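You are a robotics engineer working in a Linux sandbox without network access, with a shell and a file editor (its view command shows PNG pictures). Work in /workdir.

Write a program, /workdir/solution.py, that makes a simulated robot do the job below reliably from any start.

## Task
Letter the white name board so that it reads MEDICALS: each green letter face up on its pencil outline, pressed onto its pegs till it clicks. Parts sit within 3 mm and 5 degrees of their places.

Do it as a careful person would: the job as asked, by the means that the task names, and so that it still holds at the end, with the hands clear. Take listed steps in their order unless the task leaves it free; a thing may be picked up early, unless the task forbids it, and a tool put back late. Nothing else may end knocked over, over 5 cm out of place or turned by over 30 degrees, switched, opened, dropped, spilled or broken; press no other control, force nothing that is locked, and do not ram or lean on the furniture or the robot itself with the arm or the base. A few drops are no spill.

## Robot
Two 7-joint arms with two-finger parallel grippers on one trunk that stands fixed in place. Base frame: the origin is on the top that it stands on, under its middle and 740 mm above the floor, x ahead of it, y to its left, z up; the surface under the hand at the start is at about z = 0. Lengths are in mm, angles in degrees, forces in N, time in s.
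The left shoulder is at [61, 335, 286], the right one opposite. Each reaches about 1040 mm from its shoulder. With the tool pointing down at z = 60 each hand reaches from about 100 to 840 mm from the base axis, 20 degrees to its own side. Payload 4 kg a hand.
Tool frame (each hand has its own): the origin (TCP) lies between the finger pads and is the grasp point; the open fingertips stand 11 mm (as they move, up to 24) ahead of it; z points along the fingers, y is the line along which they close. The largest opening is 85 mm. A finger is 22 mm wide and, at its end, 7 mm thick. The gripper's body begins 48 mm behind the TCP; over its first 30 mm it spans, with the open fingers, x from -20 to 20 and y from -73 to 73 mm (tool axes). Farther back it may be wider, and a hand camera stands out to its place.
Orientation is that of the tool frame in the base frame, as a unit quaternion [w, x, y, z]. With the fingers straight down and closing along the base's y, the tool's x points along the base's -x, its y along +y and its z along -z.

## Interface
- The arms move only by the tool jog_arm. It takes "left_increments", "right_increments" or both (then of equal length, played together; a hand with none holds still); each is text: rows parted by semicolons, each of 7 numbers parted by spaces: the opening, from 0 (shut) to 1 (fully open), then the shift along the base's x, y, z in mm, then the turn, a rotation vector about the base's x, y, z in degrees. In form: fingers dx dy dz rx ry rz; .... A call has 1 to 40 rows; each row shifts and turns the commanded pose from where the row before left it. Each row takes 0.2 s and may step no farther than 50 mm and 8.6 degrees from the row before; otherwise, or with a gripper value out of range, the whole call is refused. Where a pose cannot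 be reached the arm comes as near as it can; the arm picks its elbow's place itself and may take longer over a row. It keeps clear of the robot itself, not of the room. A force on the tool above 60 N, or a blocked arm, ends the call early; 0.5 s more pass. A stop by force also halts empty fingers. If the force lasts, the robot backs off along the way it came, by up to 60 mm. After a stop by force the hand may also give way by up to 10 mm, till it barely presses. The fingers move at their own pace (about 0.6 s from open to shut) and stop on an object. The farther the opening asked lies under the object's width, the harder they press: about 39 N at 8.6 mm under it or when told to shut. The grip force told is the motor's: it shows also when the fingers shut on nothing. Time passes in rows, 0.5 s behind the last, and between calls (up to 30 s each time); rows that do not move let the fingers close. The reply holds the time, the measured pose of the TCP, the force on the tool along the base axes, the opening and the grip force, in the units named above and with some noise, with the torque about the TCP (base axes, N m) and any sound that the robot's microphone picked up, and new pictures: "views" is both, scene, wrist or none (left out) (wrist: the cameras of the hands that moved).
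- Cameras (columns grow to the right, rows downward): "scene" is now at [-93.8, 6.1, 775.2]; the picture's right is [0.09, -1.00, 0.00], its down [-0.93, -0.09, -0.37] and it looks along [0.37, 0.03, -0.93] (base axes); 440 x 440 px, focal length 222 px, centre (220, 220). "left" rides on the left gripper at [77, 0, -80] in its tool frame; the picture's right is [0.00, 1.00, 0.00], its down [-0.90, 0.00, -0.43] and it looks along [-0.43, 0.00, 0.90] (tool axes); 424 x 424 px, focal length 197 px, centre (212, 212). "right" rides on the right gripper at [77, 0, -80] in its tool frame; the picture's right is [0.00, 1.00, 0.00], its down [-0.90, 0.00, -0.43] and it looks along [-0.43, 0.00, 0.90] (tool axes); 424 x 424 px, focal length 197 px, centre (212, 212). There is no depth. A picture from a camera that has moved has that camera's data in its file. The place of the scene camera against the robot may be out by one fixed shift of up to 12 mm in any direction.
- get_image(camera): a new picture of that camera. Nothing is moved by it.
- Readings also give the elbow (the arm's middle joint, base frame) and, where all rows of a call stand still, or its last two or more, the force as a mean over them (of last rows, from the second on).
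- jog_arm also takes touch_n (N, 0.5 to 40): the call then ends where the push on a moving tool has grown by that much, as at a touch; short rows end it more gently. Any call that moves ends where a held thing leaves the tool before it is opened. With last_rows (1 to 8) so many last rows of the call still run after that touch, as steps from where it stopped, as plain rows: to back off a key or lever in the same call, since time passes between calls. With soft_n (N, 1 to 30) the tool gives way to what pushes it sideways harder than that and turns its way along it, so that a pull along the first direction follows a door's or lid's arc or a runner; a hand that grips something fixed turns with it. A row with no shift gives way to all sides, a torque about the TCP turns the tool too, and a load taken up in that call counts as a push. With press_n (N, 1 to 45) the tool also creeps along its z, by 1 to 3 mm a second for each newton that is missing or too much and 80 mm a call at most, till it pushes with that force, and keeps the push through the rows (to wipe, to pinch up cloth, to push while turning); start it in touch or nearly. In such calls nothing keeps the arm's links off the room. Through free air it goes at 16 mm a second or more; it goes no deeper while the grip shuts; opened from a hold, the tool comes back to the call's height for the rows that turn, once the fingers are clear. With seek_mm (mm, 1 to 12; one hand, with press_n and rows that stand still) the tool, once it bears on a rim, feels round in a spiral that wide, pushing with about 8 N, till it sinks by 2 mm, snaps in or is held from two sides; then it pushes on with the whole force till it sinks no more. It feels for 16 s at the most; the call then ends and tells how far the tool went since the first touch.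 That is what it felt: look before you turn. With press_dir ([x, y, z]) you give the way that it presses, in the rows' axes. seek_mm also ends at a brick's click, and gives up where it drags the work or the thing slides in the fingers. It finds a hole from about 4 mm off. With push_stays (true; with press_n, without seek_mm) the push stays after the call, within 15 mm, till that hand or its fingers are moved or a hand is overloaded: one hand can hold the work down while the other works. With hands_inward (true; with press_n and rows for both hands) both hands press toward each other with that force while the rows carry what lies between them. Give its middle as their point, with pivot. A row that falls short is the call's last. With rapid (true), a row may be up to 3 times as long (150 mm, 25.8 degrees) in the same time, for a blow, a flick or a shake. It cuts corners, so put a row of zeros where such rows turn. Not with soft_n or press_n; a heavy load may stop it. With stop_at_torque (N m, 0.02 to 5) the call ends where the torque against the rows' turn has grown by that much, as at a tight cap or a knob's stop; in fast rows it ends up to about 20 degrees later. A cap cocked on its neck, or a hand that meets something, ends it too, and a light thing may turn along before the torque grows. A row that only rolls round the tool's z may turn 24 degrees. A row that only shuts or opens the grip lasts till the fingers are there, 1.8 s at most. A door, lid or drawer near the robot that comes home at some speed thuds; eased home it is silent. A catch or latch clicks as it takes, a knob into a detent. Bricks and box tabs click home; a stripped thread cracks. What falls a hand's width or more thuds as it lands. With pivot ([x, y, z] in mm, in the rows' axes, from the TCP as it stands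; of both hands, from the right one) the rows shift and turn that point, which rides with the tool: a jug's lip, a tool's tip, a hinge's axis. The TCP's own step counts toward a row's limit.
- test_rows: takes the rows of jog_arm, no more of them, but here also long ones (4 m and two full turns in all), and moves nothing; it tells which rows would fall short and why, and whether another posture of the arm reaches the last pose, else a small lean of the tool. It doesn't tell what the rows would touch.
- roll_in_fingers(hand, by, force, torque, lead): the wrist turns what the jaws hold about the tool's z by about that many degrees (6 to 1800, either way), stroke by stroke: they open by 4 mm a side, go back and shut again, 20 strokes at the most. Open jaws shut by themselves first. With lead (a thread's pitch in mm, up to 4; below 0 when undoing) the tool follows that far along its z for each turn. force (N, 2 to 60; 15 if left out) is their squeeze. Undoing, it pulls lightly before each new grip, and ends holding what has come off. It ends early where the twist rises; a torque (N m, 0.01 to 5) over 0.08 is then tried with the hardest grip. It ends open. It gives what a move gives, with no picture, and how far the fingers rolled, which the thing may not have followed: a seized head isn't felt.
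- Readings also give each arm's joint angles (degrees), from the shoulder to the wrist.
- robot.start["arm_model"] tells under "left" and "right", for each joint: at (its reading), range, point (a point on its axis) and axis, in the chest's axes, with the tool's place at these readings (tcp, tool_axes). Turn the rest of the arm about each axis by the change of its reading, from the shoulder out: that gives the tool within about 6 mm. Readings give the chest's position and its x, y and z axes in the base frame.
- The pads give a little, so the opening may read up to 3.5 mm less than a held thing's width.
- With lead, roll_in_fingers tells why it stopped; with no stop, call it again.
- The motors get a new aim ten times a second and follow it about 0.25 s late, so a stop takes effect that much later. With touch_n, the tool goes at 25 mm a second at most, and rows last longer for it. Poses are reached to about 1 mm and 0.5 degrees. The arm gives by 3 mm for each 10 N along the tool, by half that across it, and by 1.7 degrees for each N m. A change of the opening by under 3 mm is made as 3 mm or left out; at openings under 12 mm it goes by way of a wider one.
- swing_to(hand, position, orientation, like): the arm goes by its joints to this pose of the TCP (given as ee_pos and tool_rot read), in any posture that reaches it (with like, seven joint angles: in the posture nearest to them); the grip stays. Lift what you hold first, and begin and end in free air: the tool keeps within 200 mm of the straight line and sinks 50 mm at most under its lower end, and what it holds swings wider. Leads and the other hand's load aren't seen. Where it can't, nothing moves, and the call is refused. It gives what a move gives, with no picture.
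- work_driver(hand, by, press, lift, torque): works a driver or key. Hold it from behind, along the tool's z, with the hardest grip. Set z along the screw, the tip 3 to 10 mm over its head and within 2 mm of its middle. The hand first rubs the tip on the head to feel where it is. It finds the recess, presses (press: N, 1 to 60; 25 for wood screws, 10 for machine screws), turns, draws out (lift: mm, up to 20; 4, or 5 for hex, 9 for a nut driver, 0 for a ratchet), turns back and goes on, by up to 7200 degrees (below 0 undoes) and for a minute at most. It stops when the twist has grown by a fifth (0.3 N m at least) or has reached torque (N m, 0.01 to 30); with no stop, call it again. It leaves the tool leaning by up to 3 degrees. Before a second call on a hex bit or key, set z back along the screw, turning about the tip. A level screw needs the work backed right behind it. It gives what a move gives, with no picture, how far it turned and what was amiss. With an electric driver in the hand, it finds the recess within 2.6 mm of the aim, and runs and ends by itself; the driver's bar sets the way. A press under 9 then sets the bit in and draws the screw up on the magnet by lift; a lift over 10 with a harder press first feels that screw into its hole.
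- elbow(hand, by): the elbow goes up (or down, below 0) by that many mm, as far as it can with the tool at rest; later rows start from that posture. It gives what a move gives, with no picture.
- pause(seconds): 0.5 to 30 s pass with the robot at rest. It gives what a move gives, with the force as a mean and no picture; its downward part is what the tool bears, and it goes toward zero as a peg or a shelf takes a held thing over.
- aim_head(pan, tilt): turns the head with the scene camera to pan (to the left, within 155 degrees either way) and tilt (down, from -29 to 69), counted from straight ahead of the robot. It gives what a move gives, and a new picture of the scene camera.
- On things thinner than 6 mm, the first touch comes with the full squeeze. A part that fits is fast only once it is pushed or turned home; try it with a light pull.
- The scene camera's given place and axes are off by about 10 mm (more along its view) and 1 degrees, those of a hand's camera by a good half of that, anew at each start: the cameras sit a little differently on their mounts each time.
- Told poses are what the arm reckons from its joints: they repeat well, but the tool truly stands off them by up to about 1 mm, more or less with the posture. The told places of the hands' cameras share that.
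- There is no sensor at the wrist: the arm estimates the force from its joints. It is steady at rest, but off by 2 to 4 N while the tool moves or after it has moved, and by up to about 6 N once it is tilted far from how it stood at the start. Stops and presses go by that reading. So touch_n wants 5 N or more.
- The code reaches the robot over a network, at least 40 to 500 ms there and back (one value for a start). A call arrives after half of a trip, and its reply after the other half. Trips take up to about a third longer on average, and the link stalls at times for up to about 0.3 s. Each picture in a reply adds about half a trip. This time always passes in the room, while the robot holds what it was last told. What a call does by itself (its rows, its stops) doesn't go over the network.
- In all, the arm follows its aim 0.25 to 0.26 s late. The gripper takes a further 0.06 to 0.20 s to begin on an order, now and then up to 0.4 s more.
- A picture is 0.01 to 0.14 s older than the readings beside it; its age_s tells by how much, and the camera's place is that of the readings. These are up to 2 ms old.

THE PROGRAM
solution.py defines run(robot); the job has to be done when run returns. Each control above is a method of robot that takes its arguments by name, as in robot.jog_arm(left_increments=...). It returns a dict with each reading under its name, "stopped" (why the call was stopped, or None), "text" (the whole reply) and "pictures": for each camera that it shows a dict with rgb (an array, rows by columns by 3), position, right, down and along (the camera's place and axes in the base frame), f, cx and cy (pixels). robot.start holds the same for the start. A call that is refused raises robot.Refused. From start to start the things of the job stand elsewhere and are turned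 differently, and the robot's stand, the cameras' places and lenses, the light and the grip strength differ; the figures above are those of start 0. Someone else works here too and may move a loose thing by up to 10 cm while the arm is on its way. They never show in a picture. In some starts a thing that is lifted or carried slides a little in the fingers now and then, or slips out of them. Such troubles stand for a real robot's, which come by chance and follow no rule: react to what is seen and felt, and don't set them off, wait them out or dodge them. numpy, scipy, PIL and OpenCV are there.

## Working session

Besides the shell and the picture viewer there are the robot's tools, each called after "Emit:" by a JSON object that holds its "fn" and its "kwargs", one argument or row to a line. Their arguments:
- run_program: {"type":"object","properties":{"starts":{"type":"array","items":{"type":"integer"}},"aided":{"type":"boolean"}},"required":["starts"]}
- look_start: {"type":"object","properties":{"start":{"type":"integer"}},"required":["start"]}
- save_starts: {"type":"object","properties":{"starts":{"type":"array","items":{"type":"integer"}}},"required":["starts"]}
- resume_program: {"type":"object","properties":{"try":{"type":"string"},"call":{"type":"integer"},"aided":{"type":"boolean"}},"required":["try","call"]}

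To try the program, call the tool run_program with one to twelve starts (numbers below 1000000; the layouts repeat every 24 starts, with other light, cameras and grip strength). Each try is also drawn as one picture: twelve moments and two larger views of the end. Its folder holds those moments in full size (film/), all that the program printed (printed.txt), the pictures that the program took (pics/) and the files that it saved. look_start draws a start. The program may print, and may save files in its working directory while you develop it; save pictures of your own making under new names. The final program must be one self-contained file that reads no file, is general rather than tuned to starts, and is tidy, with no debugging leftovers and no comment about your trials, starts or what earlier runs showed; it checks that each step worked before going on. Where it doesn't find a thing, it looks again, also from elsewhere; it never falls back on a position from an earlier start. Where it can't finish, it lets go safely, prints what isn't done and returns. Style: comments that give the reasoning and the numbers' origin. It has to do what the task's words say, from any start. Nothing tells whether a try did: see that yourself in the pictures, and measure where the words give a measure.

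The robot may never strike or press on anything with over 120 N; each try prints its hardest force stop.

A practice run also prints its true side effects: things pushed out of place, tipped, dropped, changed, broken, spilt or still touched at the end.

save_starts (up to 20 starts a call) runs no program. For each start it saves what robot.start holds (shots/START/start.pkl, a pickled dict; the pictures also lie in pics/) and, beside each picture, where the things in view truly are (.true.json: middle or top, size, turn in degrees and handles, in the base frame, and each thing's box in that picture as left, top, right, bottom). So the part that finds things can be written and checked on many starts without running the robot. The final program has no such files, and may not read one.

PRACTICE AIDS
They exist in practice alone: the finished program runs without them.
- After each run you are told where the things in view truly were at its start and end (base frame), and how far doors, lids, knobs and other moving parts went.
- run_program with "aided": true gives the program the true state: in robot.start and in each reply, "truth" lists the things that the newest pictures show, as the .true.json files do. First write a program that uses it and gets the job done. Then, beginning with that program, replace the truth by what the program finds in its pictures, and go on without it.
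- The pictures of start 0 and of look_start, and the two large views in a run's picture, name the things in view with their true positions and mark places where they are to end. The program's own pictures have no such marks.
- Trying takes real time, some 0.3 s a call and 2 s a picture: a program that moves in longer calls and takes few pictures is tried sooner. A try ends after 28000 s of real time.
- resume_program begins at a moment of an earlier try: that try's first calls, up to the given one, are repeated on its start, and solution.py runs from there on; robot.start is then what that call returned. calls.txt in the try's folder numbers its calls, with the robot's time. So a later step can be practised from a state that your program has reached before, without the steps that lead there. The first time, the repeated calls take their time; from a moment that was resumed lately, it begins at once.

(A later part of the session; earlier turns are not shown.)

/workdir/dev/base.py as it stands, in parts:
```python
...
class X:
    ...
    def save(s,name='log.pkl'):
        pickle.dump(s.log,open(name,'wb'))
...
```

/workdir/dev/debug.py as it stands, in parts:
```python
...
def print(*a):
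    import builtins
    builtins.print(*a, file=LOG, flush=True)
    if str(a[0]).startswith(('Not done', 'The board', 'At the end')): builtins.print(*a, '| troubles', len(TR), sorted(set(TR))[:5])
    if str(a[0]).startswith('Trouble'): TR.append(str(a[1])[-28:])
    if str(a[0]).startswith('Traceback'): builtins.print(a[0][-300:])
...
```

Emit:
{"fn": "run_program", "kwargs": {
  "starts": [512,513,514,515,516,517,518,519,520,521,522,523]
}}

```text
start 512: the program ran to its end; ended at 560 s after 263 calls; force stops 0; side effects: none; picture: runs/044_start512/film.png
truly, at the start (base frame, mm): name board middle [536.0, 535.0, 13.0], turned -150.0 degrees; letter m middle [930.0, 702.0, 8.0], turned -177.0 degrees; letter e middle [707.0, 165.0, 8.0], turned -64.0 degrees; letter d middle [735.0, 286.0, 8.0], turned -180.0 degrees; letter i middle [597.0, 234.0, 7.0], turned 59.0 degrees; letter c middle [589.0, 126.0, 8.0], turned 57.0 degrees; letter a middle [680.0, 379.0, 8.0], turned -108.0 degrees; letter l middle [808.0, 570.0, 8.0], turned 127.0 degrees; letter s middle [770.0, 443.0, 8.0], turned -171.0 degrees; name slat middle [373.0, -6.0, 6.0], turned -135.0 degrees; hours slat middle [322.0, 31.0, 6.0], turned -135.0 degrees; leaflet middle [425.0, -185.0, 133.0], turned -135.0 degrees; cross screwdriver middle [384.0, 175.0, 15.0], turned 135.0 degrees; door sign board middle [214.0, 83.0, 12.0], turned -135.0 degrees; end bar middle [243.0, -137.0, 8.0], turned -45.0 degrees; shutter middle [202.0, -89.0, 11.0], turned -135.0 degrees
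truly, at the end (base frame, mm): name board middle [538.0, 536.0, 13.0], turned -150.0 degrees; letter m middle [674.0, 637.0, 26.0], turned -150.0 degrees; letter e middle [624.0, 608.0, 26.0], turned -150.0 degrees; letter d middle [578.0, 582.0, 26.0], turned -150.0 degrees; letter i middle [542.0, 561.0, 26.0], turned -150.0 degrees; letter c middle [508.0, 541.0, 26.0], turned -150.0 degrees; letter a middle [461.0, 514.0, 26.0], turned -150.0 degrees; letter l middle [416.0, 488.0, 26.0], turned -150.0 degrees; letter s middle [376.0, 465.0, 26.0], turned -150.0 degrees; leaflet middle [425.0, -185.0, 133.0], turned -135.0 degrees
Trouble: the S can't be made out in the fingers
The board reads MEDICALS.

start 513: the program ran to its end; ended at 477 s after 236 calls; force stops 0; side effects: none; picture: runs/044_start513/film.png
truly, at the start (base frame, mm): name board middle [201.0, 4.0, 13.0], turned -77.0 degrees; letter m middle [453.0, 391.0, 8.0], turned 153.0 degrees; letter e middle [500.0, 42.0, 8.0], turned 2.0 degrees; letter d middle [372.0, 66.0, 8.0], turned -144.0 degrees; letter i middle [527.0, 141.0, 7.0], turned -27.0 degrees; letter c middle [419.0, -237.0, 8.0], turned 173.0 degrees; letter a middle [444.0, -77.0, 8.0], turned -104.0 degrees; letter l middle [383.0, 285.0, 8.0], turned 59.0 degrees; letter s middle [400.0, 178.0, 8.0], turned 19.0 degrees; duct tape middle [640.0, 380.0, 24.0], turned 90.0 degrees; spring clamp middle [670.0, 181.0, 12.0], turned -110.0 degrees; insulating tape middle [660.0, -190.0, 10.0], turned 90.0 degrees; steel parts dish middle [640.0, -20.0, 21.0], turned 90.0 degrees; cross screwdriver middle [348.0, -405.0, 15.0], turned -180.0 degrees
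truly, at the end (base frame, mm): name board middle [201.0, 4.0, 13.0], turned -77.0 degrees; letter m middle [144.0, 164.0, 26.0], turned -77.0 degrees; letter e middle [157.0, 108.0, 26.0], turned -77.0 degrees; letter d middle [169.0, 56.0, 26.0], turned -77.0 degrees; letter i middle [178.0, 16.0, 26.0], turned 103.0 degrees; letter c middle [187.0, -23.0, 26.0], turned -77.0 degrees; letter a middle [199.0, -75.0, 26.0], turned -77.0 degrees; letter l middle [211.0, -126.0, 26.0], turned -77.0 degrees; letter s middle [221.0, -171.0, 26.0], turned -77.0 degrees
Trouble: the fingers didn't close on the D
The board reads MEDICALS.

start 514: the program ran to its end; ended at 565 s after 265 calls; force stops 0; side effects: none; picture: runs/044_start514/film.png
truly, at the start (base frame, mm): name board middle [555.0, 581.0, 13.0], turned -153.0 degrees; letter m middle [597.0, 265.0, 8.0], turned -66.0 degrees; letter e middle [521.0, 184.0, 8.0], turned -127.0 degrees; letter d middle [977.0, 608.0, 8.0], turned 52.0 degrees; letter i middle [722.0, 159.0, 7.0], turned 126.0 degrees; letter c middle [689.0, 415.0, 8.0], turned -145.0 degrees; letter a middle [758.0, 469.0, 8.0], turned 8.0 degrees; letter l middle [874.0, 559.0, 8.0], turned 111.0 degrees; letter s middle [781.0, 328.0, 8.0], turned -52.0 degrees; hours slat middle [322.0, 31.0, 6.0], turned -135.0 degrees; name slat middle [373.0, -6.0, 6.0], turned -135.0 degrees; cross screwdriver middle [384.0, 175.0, 15.0], turned 135.0 degrees; leaflet middle [425.0, -185.0, 133.0], turned -135.0 degrees; door sign board middle [214.0, 83.0, 12.0], turned -135.0 degrees; shutter middle [202.0, -89.0, 11.0], turned -135.0 degrees; end bar middle [243.0, -137.0, 8.0], turned -45.0 degrees
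truly, at the end (base frame, mm): name board middle [557.0, 582.0, 13.0], turned -153.0 degrees; letter m middle [699.0, 677.0, 26.0], turned -153.0 degrees; letter e middle [647.0, 650.0, 26.0], turned -153.0 degrees; letter d middle [600.0, 626.0, 26.0], turned -153.0 degrees; letter i middle [563.0, 607.0, 26.0], turned -153.0 degrees; letter c middle [527.0, 589.0, 26.0], turned -153.0 degrees; letter a middle [479.0, 565.0, 26.0], turned -153.0 degrees; letter l middle [433.0, 541.0, 26.0], turned -153.0 degrees; letter s middle [392.0, 520.0, 26.0], turned 27.0 degrees; leaflet middle [425.0, -185.0, 133.0], turned -135.0 degrees
Trouble: the fingers didn't close on the I
The board reads MEDICALS.

start 515: the program ran to its end; ended at 428 s after 223 calls; force stops 0; side effects: none; picture: runs/044_start515/film.png
truly, at the start (base frame, mm): name board middle [263.0, 112.0, 13.0], turned -91.0 degrees; letter m middle [409.0, 177.0, 8.0], turned -25.0 degrees; letter e middle [348.0, -172.0, 8.0], turned 116.0 degrees; letter d middle [496.0, 338.0, 8.0], turned -90.0 degrees; letter i middle [494.0, -102.0, 7.0], turned 178.0 degrees; letter c middle [600.0, -151.0, 8.0], turned -109.0 degrees; letter a middle [427.0, 87.0, 8.0], turned -69.0 degrees; letter l middle [423.0, 392.0, 8.0], turned 88.0 degrees; letter s middle [427.0, -44.0, 8.0], turned -57.0 degrees; cross screwdriver middle [348.0, -255.0, 15.0], turned -180.0 degrees; name slat middle [468.0, -390.0, 6.0], turned -90.0 degrees; insulating tape middle [660.0, -40.0, 10.0], turned 90.0 degrees; hours slat middle [406.0, -400.0, 6.0], turned -90.0 degrees; leaflet middle [632.0, -480.0, 133.0], turned -90.0 degrees; steel parts dish middle [640.0, 130.0, 21.0], turned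 90.0 degrees; door sign board middle [293.0, -440.0, 12.0], turned -90.0 degrees
truly, at the end (base frame, mm): name board middle [262.0, 112.0, 13.0], turned -92.0 degrees; letter m middle [248.0, 282.0, 26.0], turned -92.0 degrees; letter e middle [246.0, 224.0, 26.0], turned -92.0 degrees; letter d middle [244.0, 171.0, 26.0], turned -92.0 degrees; letter i middle [243.0, 129.0, 26.0], turned -92.0 degrees; letter c middle [242.0, 89.0, 26.0], turned -92.0 degrees; letter a middle [240.0, 36.0, 26.0], turned -92.0 degrees; letter l middle [238.0, -16.0, 26.0], turned -92.0 degrees; letter s middle [236.0, -62.0, 26.0], turned -92.0 degrees
Trouble: the fingers didn't close on the E
The board reads MEDICALS.

start 516: the program ran to its end; ended at 485 s after 234 calls; force stops 0; side effects: none; picture: runs/044_start516/film.png
truly, at the start (base frame, mm): name board middle [230.0, -31.0, 13.0], turned 94.0 degrees; letter m middle [395.0, -130.0, 8.0], turned -13.0 degrees; letter e middle [470.0, -211.0, 8.0], turned -85.0 degrees; letter d middle [212.0, 308.0, 8.0], turned 101.0 degrees; letter i middle [494.0, -43.0, 7.0], turned -126.0 degrees; letter c middle [564.0, -314.0, 8.0], turned 166.0 degrees; letter a middle [518.0, 253.0, 8.0], turned -124.0 degrees; letter l middle [305.0, 317.0, 8.0], turned -169.0 degrees; letter s middle [424.0, 180.0, 8.0], turned -20.0 degrees; steel parts dish middle [640.0, -20.0, 21.0], turned 90.0 degrees; insulating tape middle [660.0, -190.0, 10.0], turned 90.0 degrees; spring clamp middle [670.0, 181.0, 12.0], turned -110.0 degrees; cross screwdriver middle [348.0, -405.0, 15.0], turned -180.0 degrees; duct tape middle [640.0, 380.0, 24.0], turned 90.0 degrees
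truly, at the end (base frame, mm): name board middle [230.0, -34.0, 13.0], turned 94.0 degrees; letter m middle [261.0, -201.0, 26.0], turned 94.0 degrees; letter e middle [257.0, -143.0, 26.0], turned 94.0 degrees; letter d middle [254.0, -90.0, 26.0], turned 93.0 degrees; letter i middle [251.0, -49.0, 26.0], turned 94.0 degrees; letter c middle [249.0, -9.0, 26.0], turned 93.0 degrees; letter a middle [245.0, 44.0, 26.0], turned 93.0 degrees; letter l middle [242.0, 96.0, 26.0], turned 94.0 degrees; letter s middle [239.0, 142.0, 26.0], turned -86.0 degrees
Trouble: the D can't be made out in the fingers
The board reads MEDICALS.

start 517: the program ran to its end; ended at 487 s after 217 calls; force stops 0; side effects: none; picture: runs/044_start517/film.png
truly, at the start (base frame, mm): name board middle [166.0, 24.0, 13.0], turned 98.0 degrees; letter m middle [284.0, 404.0, 8.0], turned 158.0 degrees; letter e middle [269.0, -289.0, 8.0], turned 128.0 degrees; letter d middle [472.0, 182.0, 8.0], turned 50.0 degrees; letter i middle [400.0, -165.0, 7.0], turned -87.0 degrees; letter c middle [421.0, -245.0, 8.0], turned 90.0 degrees; letter a middle [350.0, 125.0, 8.0], turned -162.0 degrees; letter l middle [390.0, 229.0, 8.0], turned 163.0 degrees; letter s middle [171.0, 316.0, 8.0], turned 22.0 degrees; spring clamp middle [620.0, 231.0, 12.0], turned -110.0 degrees; steel parts dish middle [590.0, 30.0, 21.0], turned 90.0 degrees; insulating tape middle [610.0, -140.0, 10.0], turned 90.0 degrees; cross screwdriver middle [298.0, -355.0, 15.0], turned -180.0 degrees; duct tape middle [590.0, 430.0, 24.0], turned 90.0 degrees
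truly, at the end (base frame, mm): name board middle [166.0, 24.0, 13.0], turned 98.0 degrees; letter m middle [211.0, -140.0, 26.0], turned 98.0 degrees; letter e middle [202.0, -83.0, 26.0], turned 98.0 degrees; letter d middle [195.0, -30.0, 26.0], turned 99.0 degrees; letter i middle [189.0, 11.0, 26.0], turned -82.0 degrees; letter c middle [183.0, 50.0, 26.0], turned 98.0 degrees; letter a middle [175.0, 103.0, 26.0], turned 98.0 degrees; letter l middle [167.0, 155.0, 26.0], turned 98.0 degrees; letter s middle [161.0, 200.0, 26.0], turned 98.0 degrees
The board reads MEDICALS.

start 518: the program ran to its end; ended at 459 s after 217 calls; force stops 0; side effects: none; picture: runs/044_start518/film.png
truly, at the start (base frame, mm): name board middle [269.0, -48.0, 13.0], turned -87.0 degrees; letter m middle [421.0, 28.0, 8.0], turned -128.0 degrees; letter e middle [506.0, -153.0, 8.0], turned -89.0 degrees; letter d middle [536.0, 204.0, 8.0], turned -130.0 degrees; letter i middle [435.0, -166.0, 7.0], turned 15.0 degrees; letter c middle [469.0, -287.0, 8.0], turned 113.0 degrees; letter a middle [507.0, -74.0, 8.0], turned 166.0 degrees; letter l middle [399.0, 230.0, 8.0], turned -65.0 degrees; letter s middle [432.0, 115.0, 8.0], turned -2.0 degrees; steel parts dish middle [640.0, -20.0, 21.0], turned 90.0 degrees; spring clamp middle [670.0, 181.0, 12.0], turned -110.0 degrees; cross screwdriver middle [348.0, -405.0, 15.0], turned -180.0 degrees; insulating tape middle [660.0, -190.0, 10.0], turned 90.0 degrees; name slat middle [468.0, -540.0, 6.0], turned -90.0 degrees; duct tape middle [640.0, 380.0, 24.0], turned 90.0 degrees; hours slat middle [406.0, -550.0, 6.0], turned -90.0 degrees
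truly, at the end (base frame, mm): name board middle [269.0, -47.0, 13.0], turned -88.0 degrees; letter m middle [242.0, 121.0, 26.0], turned -88.0 degrees; letter e middle [245.0, 63.0, 26.0], turned -88.0 degrees; letter d middle [247.0, 10.0, 26.0], turned -87.0 degrees; letter i middle [249.0, -32.0, 26.0], turned -87.0 degrees; letter c middle [251.0, -72.0, 26.0], turned -87.0 degrees; letter a middle [253.0, -125.0, 26.0], turned -88.0 degrees; letter l middle [255.0, -177.0, 26.0], turned -88.0 degrees; letter s middle [257.0, -223.0, 26.0], turned -88.0 degrees
The board reads MEDICALS.

start 519: the program ran to its end; ended at 655 s after 290 calls; force stops 0; side effects: none; picture: runs/044_start519/film.png
truly, at the start (base frame, mm): name board middle [294.0, -94.0, 13.0], turned -89.0 degrees; letter m middle [396.0, 203.0, 8.0], turned 45.0 degrees; letter e middle [519.0, -106.0, 8.0], turned -97.0 degrees; letter d middle [327.0, 351.0, 8.0], turned 127.0 degrees; letter i middle [430.0, -208.0, 7.0], turned 159.0 degrees; letter c middle [437.0, -303.0, 8.0], turned 66.0 degrees; letter a middle [569.0, -313.0, 8.0], turned 143.0 degrees; letter l middle [442.0, 52.0, 8.0], turned 176.0 degrees; letter s middle [441.0, 324.0, 8.0], turned 156.0 degrees; cross screwdriver middle [348.0, -405.0, 15.0], turned -180.0 degrees; name slat middle [468.0, -540.0, 6.0], turned -90.0 degrees; leaflet middle [632.0, -630.0, 133.0], turned -90.0 degrees; hours slat middle [406.0, -550.0, 6.0], turned -90.0 degrees; insulating tape middle [660.0, -190.0, 10.0], turned 90.0 degrees; steel parts dish middle [640.0, -20.0, 21.0], turned 90.0 degrees; door sign board middle [293.0, -590.0, 12.0], turned -90.0 degrees
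truly, at the end (base frame, mm): name board middle [293.0, -93.0, 13.0], turned -89.0 degrees; letter m middle [271.0, 75.0, 26.0], turned -89.0 degrees; letter e middle [272.0, 17.0, 26.0], turned -89.0 degrees; letter d middle [273.0, -36.0, 26.0], turned -89.0 degrees; letter i middle [273.0, -77.0, 26.0], turned -89.0 degrees; letter c middle [274.0, -117.0, 26.0], turned -89.0 degrees; letter a middle [275.0, -171.0, 26.0], turned -89.0 degrees; letter l middle [276.0, -223.0, 26.0], turned -89.0 degrees; letter s middle [276.0, -269.0, 26.0], turned 91.0 degrees
Trouble: the fingers didn't close on the E
Trouble: the left hand lost its letter
The board reads MEDICALS.

start 520: the program ran to its end; ended at 511 s after 217 calls; force stops 0; side effects: none; picture: runs/044_start520/film.png
truly, at the start (base frame, mm): name board middle [274.0, 110.0, 13.0], turned -93.0 degrees; letter m middle [417.0, 158.0, 8.0], turned -108.0 degrees; letter e middle [456.0, -30.0, 8.0], turned 65.0 degrees; letter d middle [506.0, 244.0, 8.0], turned 73.0 degrees; letter i middle [410.0, 65.0, 7.0], turned -170.0 degrees; letter c middle [373.0, -184.0, 8.0], turned 151.0 degrees; letter a middle [491.0, -123.0, 8.0], turned -155.0 degrees; letter l middle [474.0, 463.0, 8.0], turned 160.0 degrees; letter s middle [427.0, 286.0, 8.0], turned -152.0 degrees; spring clamp middle [670.0, 331.0, 12.0], turned -110.0 degrees; insulating tape middle [660.0, -40.0, 10.0], turned 90.0 degrees; cross screwdriver middle [348.0, -255.0, 15.0], turned -180.0 degrees; duct tape middle [640.0, 530.0, 24.0], turned 90.0 degrees; steel parts dish middle [640.0, 130.0, 21.0], turned 90.0 degrees; name slat middle [468.0, -390.0, 6.0], turned -90.0 degrees; hours slat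 middle [406.0, -400.0, 6.0], turned -90.0 degrees
truly, at the end (base frame, mm): name board middle [275.0, 110.0, 13.0], turned -93.0 degrees; letter m middle [265.0, 280.0, 26.0], turned -93.0 degrees; letter e middle [261.0, 222.0, 26.0], turned -94.0 degrees; letter d middle [258.0, 170.0, 26.0], turned -93.0 degrees; letter i middle [256.0, 128.0, 26.0], turned 86.0 degrees; letter c middle [253.0, 88.0, 26.0], turned -93.0 degrees; letter a middle [250.0, 35.0, 26.0], turned -93.0 degrees; letter l middle [247.0, -17.0, 26.0], turned -93.0 degrees; letter s middle [244.0, -63.0, 26.0], turned 87.0 degrees
Trouble: the fingers didn't close on the A
The board reads MEDICALS.

start 521: the program ran to its end; ended at 496 s after 219 calls; force stops 0; side effects: none; picture: runs/044_start521/film.png
truly, at the start (base frame, mm): name board middle [177.0, -14.0, 13.0], turned -81.0 degrees; letter m middle [512.0, 180.0, 8.0], turned -165.0 degrees; letter e middle [408.0, -227.0, 8.0], turned -61.0 degrees; letter d middle [515.0, -50.0, 8.0], turned -100.0 degrees; letter i middle [425.0, -28.0, 7.0], turned 45.0 degrees; letter c middle [340.0, -7.0, 8.0], turned 93.0 degrees; letter a middle [357.0, 96.0, 8.0], turned 102.0 degrees; letter l middle [330.0, 285.0, 8.0], turned -53.0 degrees; letter s middle [475.0, 358.0, 8.0], turned 109.0 degrees; duct tape middle [640.0, 380.0, 24.0], turned 90.0 degrees; spring clamp middle [670.0, 181.0, 12.0], turned -110.0 degrees; insulating tape middle [660.0, -190.0, 10.0], turned 90.0 degrees; steel parts dish middle [640.0, -20.0, 21.0], turned 90.0 degrees; cross screwdriver middle [348.0, -405.0, 15.0], turned -180.0 degrees
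truly, at the end (base frame, mm): name board middle [179.0, -14.0, 13.0], turned -81.0 degrees; letter m middle [133.0, 150.0, 26.0], turned -81.0 degrees; letter e middle [142.0, 93.0, 26.0], turned -81.0 degrees; letter d middle [150.0, 40.0, 26.0], turned -81.0 degrees; letter i middle [156.0, -1.0, 26.0], turned -81.0 degrees; letter c middle [162.0, -40.0, 26.0], turned -81.0 degrees; letter a middle [171.0, -93.0, 26.0], turned -82.0 degrees; letter l middle [179.0, -145.0, 26.0], turned -81.0 degrees; letter s middle [186.0, -190.0, 26.0], turned 99.0 degrees
The board reads MEDICALS.

start 522: the program ran to its end; ended at 530 s after 235 calls; force stops 0; side effects: none; picture: runs/044_start522/film.png
truly, at the start (base frame, mm): name board middle [241.0, 51.0, 13.0], turned -91.0 degrees; letter m middle [490.0, 201.0, 8.0], turned 32.0 degrees; letter e middle [518.0, -191.0, 8.0], turned 109.0 degrees; letter d middle [420.0, 312.0, 8.0], turned -179.0 degrees; letter i middle [461.0, -113.0, 7.0], turned -4.0 degrees; letter c middle [234.0, -243.0, 8.0], turned 36.0 degrees; letter a middle [356.0, -130.0, 8.0], turned -176.0 degrees; letter l middle [229.0, 424.0, 8.0], turned -95.0 degrees; letter s middle [427.0, 92.0, 8.0], turned -59.0 degrees; insulating tape middle [610.0, -140.0, 10.0], turned 90.0 degrees; spring clamp middle [620.0, 231.0, 12.0], turned -110.0 degrees; cross screwdriver middle [298.0, -355.0, 15.0], turned -180.0 degrees; steel parts dish middle [590.0, 30.0, 21.0], turned 90.0 degrees; name slat middle [418.0, -490.0, 6.0], turned -90.0 degrees; leaflet middle [582.0, -580.0, 133.0], turned -90.0 degrees; hours slat middle [356.0, -500.0, 6.0], turned -90.0 degrees
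truly, at the end (base frame, mm): name board middle [241.0, 52.0, 13.0], turned -91.0 degrees; letter m middle [223.0, 222.0, 26.0], turned -91.0 degrees; letter e middle [222.0, 164.0, 26.0], turned -91.0 degrees; letter d middle [222.0, 111.0, 26.0], turned -91.0 degrees; letter i middle [221.0, 69.0, 26.0], turned -91.0 degrees; letter c middle [221.0, 29.0, 26.0], turned -91.0 degrees; letter a middle [220.0, -24.0, 26.0], turned -91.0 degrees; letter l middle [219.0, -76.0, 26.0], turned -90.0 degrees; letter s middle [219.0, -123.0, 26.0], turned -91.0 degrees
The board reads MEDICALS.

start 523: the program ran to its end; ended at 623 s after 288 calls; force stops 0; side effects: none; picture: runs/044_start523/film.png
truly, at the start (base frame, mm): name board middle [179.0, 25.0, 13.0], turned -90.0 degrees; letter m middle [322.0, 78.0, 8.0], turned -85.0 degrees; letter e middle [343.0, -145.0, 8.0], turned 11.0 degrees; letter d middle [259.0, 345.0, 8.0], turned 31.0 degrees; letter i middle [407.0, 27.0, 7.0], turned -32.0 degrees; letter c middle [336.0, -242.0, 8.0], turned -109.0 degrees; letter a middle [368.0, -51.0, 8.0], turned -84.0 degrees; letter l middle [333.0, 278.0, 8.0], turned 176.0 degrees; letter s middle [430.0, 163.0, 8.0], turned -161.0 degrees; insulating tape middle [560.0, -140.0, 10.0], turned 90.0 degrees; spring clamp middle [570.0, 231.0, 12.0], turned -110.0 degrees; steel parts dish middle [540.0, 30.0, 21.0], turned 90.0 degrees; duct tape middle [540.0, 430.0, 24.0], turned 90.0 degrees; cross screwdriver middle [248.0, -355.0, 15.0], turned -180.0 degrees
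truly, at the end (base frame, mm): name board middle [180.0, 27.0, 13.0], turned -90.0 degrees; letter m middle [159.0, 196.0, 26.0], turned -90.0 degrees; letter e middle [159.0, 138.0, 26.0], turned -90.0 degrees; letter d middle [160.0, 85.0, 26.0], turned -90.0 degrees; letter i middle [160.0, 44.0, 26.0], turned -90.0 degrees; letter c middle [160.0, 4.0, 26.0], turned -90.0 degrees; letter a middle [160.0, -50.0, 26.0], turned -90.0 degrees; letter l middle [161.0, -102.0, 26.0], turned -90.0 degrees; letter s middle [161.0, -148.0, 26.0], turned 90.0 degrees
Trouble: the right hand didn't get where it was sent
Trouble: the fingers didn't close on the I
Trouble: the left hand didn't get where it was sent
The board reads MEDICALS.
```

Emit:
{"fn": "run_program", "kwargs": {
  "starts": [524,525,526,527,528,529,530,531,532,533,534,535]
}}

```text
start 524: the program ran to its end; ended at 532 s after 234 calls; force stops 0; side effects: none; picture: runs/045_start524/film.png
truly, at the start (base frame, mm): name board middle [211.0, -53.0, 13.0], turned 88.0 degrees; letter m middle [407.0, -202.0, 8.0], turned 39.0 degrees; letter e middle [367.0, -25.0, 8.0], turned 92.0 degrees; letter d middle [360.0, 180.0, 8.0], turned 170.0 degrees; letter i middle [200.0, -360.0, 7.0], turned 116.0 degrees; letter c middle [338.0, -288.0, 8.0], turned 116.0 degrees; letter a middle [336.0, -104.0, 8.0], turned -77.0 degrees; letter l middle [464.0, 64.0, 8.0], turned -164.0 degrees; letter s middle [326.0, 319.0, 8.0], turned 145.0 degrees; spring clamp middle [570.0, 131.0, 12.0], turned -110.0 degrees; insulating tape middle [560.0, -240.0, 10.0], turned 90.0 degrees; steel parts dish middle [540.0, -70.0, 21.0], turned 90.0 degrees; duct tape middle [540.0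, 330.0, 24.0], turned 90.0 degrees; cross screwdriver middle [248.0, -455.0, 15.0], turned -180.0 degrees
truly, at the end (base frame, mm): name board middle [212.0, -53.0, 13.0], turned 88.0 degrees; letter m middle [226.0, -222.0, 26.0], turned 88.0 degrees; letter e middle [228.0, -164.0, 26.0], turned 88.0 degrees; letter d middle [230.0, -111.0, 26.0], turned 88.0 degrees; letter i middle [231.0, -70.0, 26.0], turned -91.0 degrees; letter c middle [232.0, -30.0, 26.0], turned 88.0 degrees; letter a middle [234.0, 24.0, 26.0], turned 88.0 degrees; letter l middle [236.0, 76.0, 26.0], turned 88.0 degrees; letter s middle [237.0, 122.0, 26.0], turned 88.0 degrees
Trouble: the fingers didn't close on the A
The board reads MEDICALS.

start 525: the program ran to its end; ended at 449 s after 218 calls; force stops 0; side effects: none; picture: runs/045_start525/film.png
truly, at the start (base frame, mm): name board middle [237.0, 93.0, 13.0], turned -80.0 degrees; letter m middle [455.0, 107.0, 8.0], turned -62.0 degrees; letter e middle [447.0, -155.0, 8.0], turned -170.0 degrees; letter d middle [483.0, 291.0, 8.0], turned 27.0 degrees; letter i middle [497.0, 17.0, 7.0], turned -146.0 degrees; letter c middle [558.0, -170.0, 8.0], turned 77.0 degrees; letter a middle [397.0, -20.0, 8.0], turned 129.0 degrees; letter l middle [337.0, 439.0, 8.0], turned -99.0 degrees; letter s middle [435.0, 200.0, 8.0], turned 138.0 degrees; cross screwdriver middle [348.0, -305.0, 15.0], turned -180.0 degrees; insulating tape middle [660.0, -90.0, 10.0], turned 90.0 degrees; name slat middle [468.0, -440.0, 6.0], turned -90.0 degrees; hours slat middle [406.0, -450.0, 6.0], turned -90.0 degrees; leaflet middle [632.0, -530.0, 133.0], turned -90.0 degrees; steel parts dish middle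 [640.0, 80.0, 21.0], turned 90.0 degrees; spring clamp middle [670.0, 281.0, 12.0], turned -110.0 degrees
truly, at the end (base frame, mm): name board middle [237.0, 92.0, 13.0], turned -81.0 degrees; letter m middle [190.0, 255.0, 26.0], turned -81.0 degrees; letter e middle [200.0, 198.0, 26.0], turned -81.0 degrees; letter d middle [208.0, 146.0, 26.0], turned -81.0 degrees; letter i middle [215.0, 105.0, 26.0], turned 99.0 degrees; letter c middle [222.0, 65.0, 26.0], turned -81.0 degrees; letter a middle [230.0, 13.0, 26.0], turned -81.0 degrees; letter l middle [239.0, -39.0, 26.0], turned -81.0 degrees; letter s middle [246.0, -84.0, 26.0], turned 99.0 degrees
The board reads MEDICALS.

start 526: the program ran to its end; ended at 440 s after 214 calls; force stops 0; side effects: none; picture: runs/045_start526/film.png
truly, at the start (base frame, mm): name board middle [255.0, -87.0, 13.0], turned 102.0 degrees; letter m middle [514.0, 48.0, 8.0], turned -159.0 degrees; letter e middle [597.0, -274.0, 8.0], turned -162.0 degrees; letter d middle [381.0, 351.0, 8.0], turned -58.0 degrees; letter i middle [474.0, -85.0, 7.0], turned -159.0 degrees; letter c middle [448.0, -326.0, 8.0], turned 104.0 degrees; letter a middle [487.0, -206.0, 8.0], turned 88.0 degrees; letter l middle [297.0, 242.0, 8.0], turned 15.0 degrees; letter s middle [493.0, 190.0, 8.0], turned -113.0 degrees; cross screwdriver middle [348.0, -405.0, 15.0], turned -180.0 degrees; steel parts dish middle [640.0, -20.0, 21.0], turned 90.0 degrees; spring clamp middle [670.0, 181.0, 12.0], turned -110.0 degrees; name slat middle [468.0, -540.0, 6.0], turned -90.0 degrees; hours slat middle [406.0, -550.0, 6.0], turned -90.0 degrees; insulating tape middle [660.0, -190.0, 10.0], turned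 90.0 degrees; door sign board middle [293.0, -590.0, 12.0], turned -90.0 degrees
truly, at the end (base frame, mm): name board middle [255.0, -87.0, 13.0], turned 102.0 degrees; letter m middle [311.0, -248.0, 26.0], turned 102.0 degrees; letter e middle [298.0, -191.0, 26.0], turned 102.0 degrees; letter d middle [287.0, -140.0, 26.0], turned 102.0 degrees; letter i middle [278.0, -99.0, 26.0], turned 102.0 degrees; letter c middle [270.0, -60.0, 26.0], turned 102.0 degrees; letter a middle [258.0, -8.0, 26.0], turned 102.0 degrees; letter l middle [247.0, 43.0, 26.0], turned 102.0 degrees; letter s middle [237.0, 88.0, 26.0], turned 102.0 degrees
The board reads MEDICALS.

start 527: the program ran to its end; ended at 438 s after 214 calls; force stops 0; side effects: none; picture: runs/045_start527/film.png
truly, at the start (base frame, mm): name board middle [297.0, 134.0, 13.0], turned -88.0 degrees; letter m middle [439.0, 88.0, 8.0], turned -84.0 degrees; letter e middle [456.0, -178.0, 8.0], turned 17.0 degrees; letter d middle [517.0, 258.0, 8.0], turned 153.0 degrees; letter i middle [284.0, -136.0, 7.0], turned 104.0 degrees; letter c middle [494.0, 169.0, 8.0], turned 91.0 degrees; letter a middle [461.0, -78.0, 8.0], turned 172.0 degrees; letter l middle [428.0, 273.0, 8.0], turned -67.0 degrees; letter s middle [450.0, 3.0, 8.0], turned -166.0 degrees; cross screwdriver middle [348.0, -255.0, 15.0], turned -180.0 degrees; name slat middle [468.0, -390.0, 6.0], turned -90.0 degrees; hours slat middle [406.0, -400.0, 6.0], turned -90.0 degrees; insulating tape middle [660.0, -40.0, 10.0], turned 90.0 degrees; leaflet middle [632.0, -480.0, 133.0], turned -90.0 degrees; steel parts dish middle [640.0, 130.0, 21.0], turned 90.0 degrees; door sign board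 middle [293.0, -440.0, 12.0], turned -90.0 degrees
truly, at the end (base frame, mm): name board middle [297.0, 134.0, 13.0], turned -88.0 degrees; letter m middle [271.0, 302.0, 26.0], turned -88.0 degrees; letter e middle [273.0, 244.0, 26.0], turned -88.0 degrees; letter d middle [275.0, 191.0, 26.0], turned -88.0 degrees; letter i middle [276.0, 150.0, 26.0], turned 92.0 degrees; letter c middle [278.0, 110.0, 26.0], turned -88.0 degrees; letter a middle [280.0, 56.0, 26.0], turned -88.0 degrees; letter l middle [281.0, 4.0, 26.0], turned -88.0 degrees; letter s middle [283.0, -42.0, 26.0], turned 92.0 degrees
The board reads MEDICALS.

start 528: the program ran to its end; ended at 484 s after 219 calls; force stops 0; side effects: none; picture: runs/045_start528/film.png
truly, at the start (base frame, mm): name board middle [206.0, -38.0, 13.0], turned -83.0 degrees; letter m middle [402.0, -133.0, 8.0], turned 145.0 degrees; letter e middle [546.0, -142.0, 8.0], turned -65.0 degrees; letter d middle [331.0, 397.0, 8.0], turned 163.0 degrees; letter i middle [349.0, -5.0, 7.0], turned 163.0 degrees; letter c middle [357.0, -275.0, 8.0], turned 60.0 degrees; letter a middle [453.0, -248.0, 8.0], turned -30.0 degrees; letter l middle [424.0, 125.0, 8.0], turned 94.0 degrees; letter s middle [509.0, 89.0, 8.0], turned -1.0 degrees; cross screwdriver middle [348.0, -405.0, 15.0], turned -180.0 degrees; name slat middle [468.0, -540.0, 6.0], turned -90.0 degrees; leaflet middle [632.0, -630.0, 133.0], turned -90.0 degrees; hours slat middle [406.0, -550.0, 6.0], turned -90.0 degrees; insulating tape middle [660.0, -190.0, 10.0], turned 90.0 degrees; spring clamp middle [670.0, 181.0, 12.0], turned -110.0 degrees; steel parts dish middle [640.0, -20.0, 21.0], turned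 90.0 degrees
truly, at the end (base frame, mm): name board middle [207.0, -37.0, 13.0], turned -83.0 degrees; letter m middle [168.0, 129.0, 26.0], turned -83.0 degrees; letter e middle [174.0, 71.0, 26.0], turned -83.0 degrees; letter d middle [180.0, 18.0, 26.0], turned -84.0 degrees; letter i middle [185.0, -23.0, 26.0], turned -84.0 degrees; letter c middle [190.0, -63.0, 26.0], turned -83.0 degrees; letter a middle [196.0, -116.0, 26.0], turned -84.0 degrees; letter l middle [202.0, -168.0, 26.0], turned -83.0 degrees; letter s middle [207.0, -213.0, 26.0], turned -83.0 degrees
The board reads MEDICALS.

start 529: the program ran to its end; ended at 494 s after 216 calls; force stops 0; side effects: none; picture: runs/045_start529/film.png
truly, at the start (base frame, mm): name board middle [269.0, 60.0, 13.0], turned 83.0 degrees; letter m middle [503.0, 210.0, 8.0], turned 151.0 degrees; letter e middle [421.0, 13.0, 8.0], turned -88.0 degrees; letter d middle [552.0, 322.0, 8.0], turned -45.0 degrees; letter i middle [449.0, -178.0, 7.0], turned -23.0 degrees; letter c middle [519.0, -190.0, 8.0], turned 8.0 degrees; letter a middle [499.0, 104.0, 8.0], turned 130.0 degrees; letter l middle [335.0, 377.0, 8.0], turned 116.0 degrees; letter s middle [442.0, 385.0, 8.0], turned -108.0 degrees; spring clamp middle [670.0, 281.0, 12.0], turned -110.0 degrees; steel parts dish middle [640.0, 80.0, 21.0], turned 90.0 degrees; duct tape middle [640.0, 480.0, 24.0], turned 90.0 degrees; insulating tape middle [660.0, -90.0, 10.0], turned 90.0 degrees; cross screwdriver middle [348.0, -305.0, 15.0], turned -180.0 degrees
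truly, at the end (base frame, mm): name board middle [270.0, 59.0, 13.0], turned 83.0 degrees; letter m middle [271.0, -111.0, 26.0], turned 83.0 degrees; letter e middle [277.0, -53.0, 26.0], turned 83.0 degrees; letter d middle [283.0, -1.0, 26.0], turned 83.0 degrees; letter i middle [288.0, 40.0, 26.0], turned -97.0 degrees; letter c middle [292.0, 80.0, 26.0], turned 83.0 degrees; letter a middle [298.0, 133.0, 26.0], turned 83.0 degrees; letter l middle [304.0, 185.0, 26.0], turned 83.0 degrees; letter s middle [310.0, 231.0, 26.0], turned 84.0 degrees
The board reads MEDICALS.

start 530: the program ran to its end; ended at 504 s after 223 calls; force stops 0; side effects: none; picture: runs/045_start530/film.png
truly, at the start (base frame, mm): name board middle [251.0, -33.0, 13.0], turned 85.0 degrees; letter m middle [531.0, -101.0, 8.0], turned -169.0 degrees; letter e middle [400.0, -118.0, 8.0], turned -93.0 degrees; letter d middle [412.0, 359.0, 8.0], turned -6.0 degrees; letter i middle [454.0, -238.0, 7.0], turned 131.0 degrees; letter c middle [442.0, -23.0, 8.0], turned -54.0 degrees; letter a middle [412.0, 77.0, 8.0], turned -148.0 degrees; letter l middle [280.0, 282.0, 8.0], turned -149.0 degrees; letter s middle [487.0, 269.0, 8.0], turned -137.0 degrees; steel parts dish middle [640.0, 80.0, 21.0], turned 90.0 degrees; spring clamp middle [670.0, 281.0, 12.0], turned -110.0 degrees; cross screwdriver middle [348.0, -305.0, 15.0], turned -180.0 degrees; name slat middle [468.0, -440.0, 6.0], turned -90.0 degrees; duct tape middle [640.0, 480.0, 24.0], turned 90.0 degrees; insulating tape middle [660.0, -90.0, 10.0], turned 90.0 degrees; hours slat middle [406.0, -450.0, 6.0], turned -90.0 degrees
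truly, at the end (base frame, mm): name board middle [252.0, -33.0, 13.0], turned 85.0 degrees; letter m middle [258.0, -204.0, 26.0], turned 85.0 degrees; letter e middle [263.0, -146.0, 26.0], turned 85.0 degrees; letter d middle [267.0, -93.0, 26.0], turned 85.0 degrees; letter i middle [270.0, -52.0, 26.0], turned 85.0 degrees; letter c middle [274.0, -12.0, 26.0], turned 85.0 degrees; letter a middle [278.0, 42.0, 26.0], turned 85.0 degrees; letter l middle [282.0, 93.0, 26.0], turned 85.0 degrees; letter s middle [286.0, 139.0, 26.0], turned 85.0 degrees
The board reads MEDICALS.

start 531: the program ran to its end; ended at 615 s after 264 calls; force stops 0; side effects: none; picture: runs/045_start531/film.png
truly, at the start (base frame, mm): name board middle [274.0, -15.0, 13.0], turned -84.0 degrees; letter m middle [415.0, 202.0, 8.0], turned -174.0 degrees; letter e middle [465.0, -206.0, 8.0], turned -166.0 degrees; letter d middle [510.0, -101.0, 8.0], turned 77.0 degrees; letter i middle [574.0, -185.0, 7.0], turned 26.0 degrees; letter c middle [436.0, -327.0, 8.0], turned 115.0 degrees; letter a middle [462.0, 25.0, 8.0], turned -127.0 degrees; letter l middle [261.0, 310.0, 8.0], turned -6.0 degrees; letter s middle [439.0, 281.0, 8.0], turned 22.0 degrees; insulating tape middle [660.0, -190.0, 10.0], turned 90.0 degrees; steel parts dish middle [640.0, -20.0, 21.0], turned 90.0 degrees; cross screwdriver middle [348.0, -405.0, 15.0], turned -180.0 degrees; spring clamp middle [670.0, 181.0, 12.0], turned -110.0 degrees; duct tape middle [640.0, 380.0, 24.0], turned 90.0 degrees
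truly, at the end (base frame, mm): name board middle [275.0, -16.0, 13.0], turned -84.0 degrees; letter m middle [237.0, 150.0, 26.0], turned -85.0 degrees; letter e middle [243.0, 93.0, 26.0], turned -84.0 degrees; letter d middle [249.0, 40.0, 26.0], turned -84.0 degrees; letter i middle [253.0, -1.0, 26.0], turned -84.0 degrees; letter c middle [257.0, -41.0, 26.0], turned -84.0 degrees; letter a middle [263.0, -94.0, 26.0], turned -84.0 degrees; letter l middle [268.0, -146.0, 26.0], turned -84.0 degrees; letter s middle [273.0, -192.0, 26.0], turned -84.0 degrees
Trouble: the right hand lost its letter
Trouble: the M slipped out of the fingers
Trouble: the fingers didn't close on the S
The board reads MEDICALS.

start 532: the program ran to its end; ended at 466 s after 241 calls; force stops 0; side effects: none; picture: runs/045_start532/film.png
truly, at the start (base frame, mm): name board middle [223.0, 19.0, 13.0], turned -93.0 degrees; letter m middle [497.0, -152.0, 8.0], turned 3.0 degrees; letter e middle [363.0, -183.0, 8.0], turned 113.0 degrees; letter d middle [429.0, 217.0, 8.0], turned 1.0 degrees; letter i middle [464.0, -245.0, 7.0], turned -103.0 degrees; letter c middle [387.0, -297.0, 8.0], turned 98.0 degrees; letter a middle [400.0, 45.0, 8.0], turned -29.0 degrees; letter l middle [161.0, 347.0, 8.0], turned 12.0 degrees; letter s middle [405.0, 315.0, 8.0], turned -95.0 degrees; insulating tape middle [610.0, -140.0, 10.0], turned 90.0 degrees; spring clamp middle [620.0, 231.0, 12.0], turned -110.0 degrees; steel parts dish middle [590.0, 30.0, 21.0], turned 90.0 degrees; cross screwdriver middle [298.0, -355.0, 15.0], turned -180.0 degrees; duct tape middle [590.0, 430.0, 24.0], turned 90.0 degrees; name slat middle [418.0, -490.0,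 6.0], turned -90.0 degrees; hours slat middle [356.0, -500.0, 6.0], turned -90.0 degrees
truly, at the end (base frame, mm): name board middle [224.0, 19.0, 13.0], turned -93.0 degrees; letter m middle [212.0, 189.0, 26.0], turned -93.0 degrees; letter e middle [209.0, 131.0, 26.0], turned -93.0 degrees; letter d middle [207.0, 78.0, 26.0], turned -92.0 degrees; letter i middle [204.0, 37.0, 26.0], turned -93.0 degrees; letter c middle [203.0, -3.0, 26.0], turned -93.0 degrees; letter a middle [200.0, -57.0, 26.0], turned -93.0 degrees; letter l middle [197.0, -109.0, 26.0], turned -93.0 degrees; letter s middle [195.0, -155.0, 26.0], turned 87.0 degrees
Trouble: the right hand didn't get where it was sent
The board reads MEDICALS.

start 533: the program ran to its end; ended at 485 s after 220 calls; force stops 0; side effects: none; picture: runs/045_start533/film.png
truly, at the start (base frame, mm): name board middle [213.0, 52.0, 13.0], turned -93.0 degrees; letter m middle [348.0, -143.0, 8.0], turned -176.0 degrees; letter e middle [553.0, -84.0, 8.0], turned 20.0 degrees; letter d middle [354.0, 378.0, 8.0], turned 0.0 degrees; letter i middle [409.0, 11.0, 7.0], turned -9.0 degrees; letter c middle [485.0, -231.0, 8.0], turned -5.0 degrees; letter a middle [370.0, 111.0, 8.0], turned -154.0 degrees; letter l middle [511.0, 272.0, 8.0], turned 82.0 degrees; letter s middle [372.0, 509.0, 8.0], turned -179.0 degrees; cross screwdriver middle [348.0, -305.0, 15.0], turned -180.0 degrees; duct tape middle [640.0, 480.0, 24.0], turned 90.0 degrees; steel parts dish middle [640.0, 80.0, 21.0], turned 90.0 degrees; insulating tape middle [660.0, -90.0, 10.0], turned 90.0 degrees; spring clamp middle [670.0, 281.0, 12.0], turned -110.0 degrees
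truly, at the end (base frame, mm): name board middle [212.0, 52.0, 13.0], turned -93.0 degrees; letter m middle [200.0, 222.0, 26.0], turned -93.0 degrees; letter e middle [198.0, 164.0, 26.0], turned -93.0 degrees; letter d middle [195.0, 111.0, 26.0], turned -93.0 degrees; letter i middle [193.0, 69.0, 26.0], turned -93.0 degrees; letter c middle [191.0, 29.0, 26.0], turned -93.0 degrees; letter a middle [189.0, -24.0, 26.0], turned -93.0 degrees; letter l middle [187.0, -76.0, 26.0], turned -93.0 degrees; letter s middle [185.0, -122.0, 26.0], turned 87.0 degrees
The board reads MEDICALS.

start 534: the program ran to its end; ended at 464 s after 213 calls; force stops 0; side effects: none; picture: runs/045_start534/film.png
truly, at the start (base frame, mm): name board middle [280.0, 78.0, 13.0], turned -85.0 degrees; letter m middle [429.0, 55.0, 8.0], turned -121.0 degrees; letter e middle [520.0, 47.0, 8.0], turned -171.0 degrees; letter d middle [521.0, 202.0, 8.0], turned 108.0 degrees; letter i middle [563.0, -245.0, 7.0], turned -168.0 degrees; letter c middle [549.0, -81.0, 8.0], turned 118.0 degrees; letter a middle [418.0, -171.0, 8.0], turned -16.0 degrees; letter l middle [479.0, 387.0, 8.0], turned -157.0 degrees; letter s middle [447.0, 156.0, 8.0], turned -180.0 degrees; cross screwdriver middle [348.0, -305.0, 15.0], turned -180.0 degrees; insulating tape middle [660.0, -90.0, 10.0], turned 90.0 degrees; steel parts dish middle [640.0, 80.0, 21.0], turned 90.0 degrees; name slat middle [468.0, -440.0, 6.0], turned -90.0 degrees; hours slat middle [406.0, -450.0, 6.0], turned -90.0 degrees; spring clamp middle [670.0, 281.0, 12.0], turned -110.0 degrees
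truly, at the end (base frame, mm): name board middle [281.0, 79.0, 13.0], turned -85.0 degrees; letter m middle [247.0, 246.0, 26.0], turned -85.0 degrees; letter e middle [252.0, 188.0, 26.0], turned -85.0 degrees; letter d middle [256.0, 135.0, 26.0], turned -86.0 degrees; letter i middle [259.0, 94.0, 26.0], turned 94.0 degrees; letter c middle [263.0, 54.0, 26.0], turned -85.0 degrees; letter a middle [267.0, 1.0, 26.0], turned -86.0 degrees; letter l middle [271.0, -51.0, 26.0], turned -85.0 degrees; letter s middle [275.0, -97.0, 26.0], turned -86.0 degrees
The board reads MEDICALS.

start 535: the program ran to its end; ended at 456 s after 230 calls; force stops 0; side effects: none; picture: runs/045_start535/film.png
truly, at the start (base frame, mm): name board middle [216.0, -39.0, 13.0], turned -91.0 degrees; letter m middle [403.0, 122.0, 8.0], turned 8.0 degrees; letter e middle [377.0, -175.0, 8.0], turned -155.0 degrees; letter d middle [463.0, -71.0, 8.0], turned -27.0 degrees; letter i middle [322.0, -334.0, 7.0], turned -74.0 degrees; letter c middle [439.0, -257.0, 8.0], turned 172.0 degrees; letter a middle [378.0, -85.0, 8.0], turned -118.0 degrees; letter l middle [346.0, 270.0, 8.0], turned 46.0 degrees; letter s middle [352.0, 3.0, 8.0], turned -26.0 degrees; cross screwdriver middle [298.0, -455.0, 15.0], turned -180.0 degrees; name slat middle [418.0, -590.0, 6.0], turned -90.0 degrees; steel parts dish middle [590.0, -70.0, 21.0], turned 90.0 degrees; leaflet middle [582.0, -680.0, 133.0], turned -90.0 degrees; hours slat middle [356.0, -600.0, 6.0], turned -90.0 degrees; insulating tape middle [610.0, -240.0, 10.0], turned 90.0 degrees; spring clamp middle [620.0, 131.0, 12.0], turned -110.0 degrees
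truly, at the end (base frame, mm): name board middle [216.0, -39.0, 13.0], turned -91.0 degrees; letter m middle [199.0, 130.0, 26.0], turned -91.0 degrees; letter e middle [198.0, 72.0, 26.0], turned -91.0 degrees; letter d middle [197.0, 19.0, 26.0], turned -91.0 degrees; letter i middle [196.0, -22.0, 26.0], turned -91.0 degrees; letter c middle [195.0, -62.0, 26.0], turned -92.0 degrees; letter a middle [194.0, -116.0, 26.0], turned -91.0 degrees; letter l middle [193.0, -168.0, 26.0], turned -91.0 degrees; letter s middle [192.0, -214.0, 26.0], turned -91.0 degrees
Trouble: the fingers didn't close on the M
The board reads MEDICALS.
```

```bash
cd /workdir; ls runs/044_start512 runs/044_start512/film; tail -3 runs/044_start512/calls.txt | cut -c1-300; grep -c snap runs/044_start512/calls.txt
```

```text
runs/044_start512:
calls.txt
film
film.png
pics
printed.txt
solution.py

runs/044_start512/film:
00_0s.png
01_29s.png
02_59s.png
03_88s.png
04_117s.png
05_146s.png
06_175s.png
07_226s.png
08_282s.png
09_356s.png
10_447s.png
11_560s.png
261 556.1 s swing_to
262 556.3 s get_image
263 560.3 s swing_to
0
```

```bash
cd /workdir; cat > /tmp/meas.py <<'EOF'
import numpy as np
# board x y heading, then x y heading of M E D I C A L S, as reported at the end of each try
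R={512:"538 536 -150 674 637 -150 624 608 -150 578 582 -150 542 561 -150 508 541 -150 461 514 -150 416 488 -150 376 465 -150",
513:"201 4 -77 144 164 -77 157 108 -77 169 56 -77 178 16 103 187 -23 -77 199 -75 -77 211 -126 -77 221 -171 -77",
514:"557 582 -153 699 677 -153 647 650 -153 600 626 -153 563 607 -153 527 589 -153 479 565 -153 433 541 -153 392 520 27",
515:"262 112 -92 248 282 -92 246 224 -92 244 171 -92 243 129 -92 242 89 -92 240 36 -92 238 -16 -92 236 -62 -92",
516:"230 -34 94 261 -201 94 257 -143 94 254 -90 93 251 -49 94 249 -9 93 245 44 93 242 96 94 239 142 -86",
517:"166 24 98 211 -140 98 202 -83 98 195 -30 99 189 11 -82 183 50 98 175 103 98 167 155 98 161 200 98",
518:"269 -47 -88 242 121 -88 245 63 -88 247 10 -87 249 -32 -87 251 -72 -87 253 -125 -88 255 -177 -88 257 -223 -88",
519:"293 -93 -89 271 75 -89 272 17 -89 273 -36 -89 273 -77 -89 274 -117 -89 275 -171 -89 276 -223 -89 276 -269 91",
520:"275 110 -93 265 280 -93 261 222 -94 258 170 -93 256 128 86 253 88 -93 250 35 -93 247 -17 -93 244 -63 87",
521:"179 -14 -81 133 150 -81 142 93 -81 150 40 -81 156 -1 -81 162 -40 -81 171 -93 -82 179 -145 -81 186 -190 99",
522:"241 52 -91 223 222 -91 222 164 -91 222 111 -91 221 69 -91 221 29 -91 220 -24 -91 219 -76 -90 219 -123 -91",
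523:"180 27 -90 159 196 -90 159 138 -90 160 85 -90 160 44 -90 160 4 -90 160 -50 -90 161 -102 -90 161 -148 90",
524:"212 -53 88 226 -222 88 228 -164 88 230 -111 88 231 -70 -91 232 -30 88 234 24 88 236 76 88 237 122 88",
525:"237 92 -81 190 255 -81 200 198 -81 208 146 -81 215 105 99 222 65 -81 230 13 -81 239 -39 -81 246 -84 99",
526:"255 -87 102 311 -248 102 298 -191 102 287 -140 102 278 -99 102 270 -60 102 258 -8 102 247 43 102 237 88 102",
527:"297 134 -88 271 302 -88 273 244 -88 275 191 -88 276 150 92 278 110 -88 280 56 -88 281 4 -88 283 -42 92",
528:"207 -37 -83 168 129 -83 174 71 -83 180 18 -84 185 -23 -84 190 -63 -83 196 -116 -84 202 -168 -83 207 -213 -83",
529:"270 59 83 271 -111 83 277 -53 83 283 -1 83 288 40 -97 292 80 83 298 133 83 304 185 83 310 231 84",
530:"252 -33 85 258 -204 85 263 -146 85 267 -93 85 270 -52 85 274 -12 85 278 42 85 282 93 85 286 139 85",
531:"275 -16 -84 237 150 -85 243 93 -84 249 40 -84 253 -1 -84 257 -41 -84 263 -94 -84 268 -146 -84 273 -192 -84",
532:"224 19 -93 212 189 -93 209 131 -93 207 78 -92 204 37 -93 203 -3 -93 200 -57 -93 197 -109 -93 195 -155 87",
533:"212 52 -93 200 222 -93 198 164 -93 195 111 -93 193 69 -93 191 29 -93 189 -24 -93 187 -76 -93 185 -122 87",
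534:"281 79 -85 247 246 -85 252 188 -85 256 135 -86 259 94 94 263 54 -85 267 1 -86 271 -51 -85 275 -97 -86",
535:"216 -39 -91 199 130 -91 198 72 -91 197 19 -91 196 -22 -91 195 -62 -92 194 -116 -91 193 -168 -91 192 -214 -91"}
X=np.array((-169,-111,-58,-16.5,23.5,77,129,175)); W=[]
for s,t in R.items():
    v=np.array(t.split(),float).reshape(-1,3); a=np.radians(v[0,2]); d=v[1:,:2]-v[0,:2]
    loc=d@np.array([[np.cos(a),-np.sin(a)],[np.sin(a),np.cos(a)]])
    e=np.hypot(loc[:,0]-X,loc[:,1]+20); da=v[1:,2]-v[0,2]
    per=np.array([180 if c in 'IS' else 360 for c in 'MEDICALS']); da=np.abs((da+per/2)%per-per/2)
    W.append((e.max(),da.max()))
print('worst mm, deg',np.max(W,0).round(2))
EOF
python3 /tmp/meas.py; cmp solution.py runs/045_start535/solution.py && echo same; cat runs/04[45]_start5*/printed.txt | sed 's/the [MEDICALS] /the X /; s/on the [MEDICALS]$/on the X/; s/left\|right/one/' | sort | uniq -c
python3 - <<'EOF'
from PIL import Image
import glob
ims=[Image.open(sorted(glob.glob(f'/workdir/runs/{r}/film/*.png'))[-1]).convert('RGB') for r in ['044_start512','044_start514','044_start519','044_start523','045_start531','045_start535']]
w,h=ims[0].size; print(w,h)
o=Image.new('RGB',(3*w,2*h))
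for k,i in enumerate(ims): o.paste(i,(k%3*w,k//3*h))
o.save('/workdir/dev/v.png')
EOF
```

```text
worst mm, deg [2.15 1.  ]
same
     24 The board reads MEDICALS.
      2 Trouble: the X can't be made out in the fingers
      1 Trouble: the X slipped out of the fingers
      9 Trouble: the fingers didn't close on the X
      3 Trouble: the one hand didn't get where it was sent
      2 Trouble: the one hand lost its letter
640 400
```

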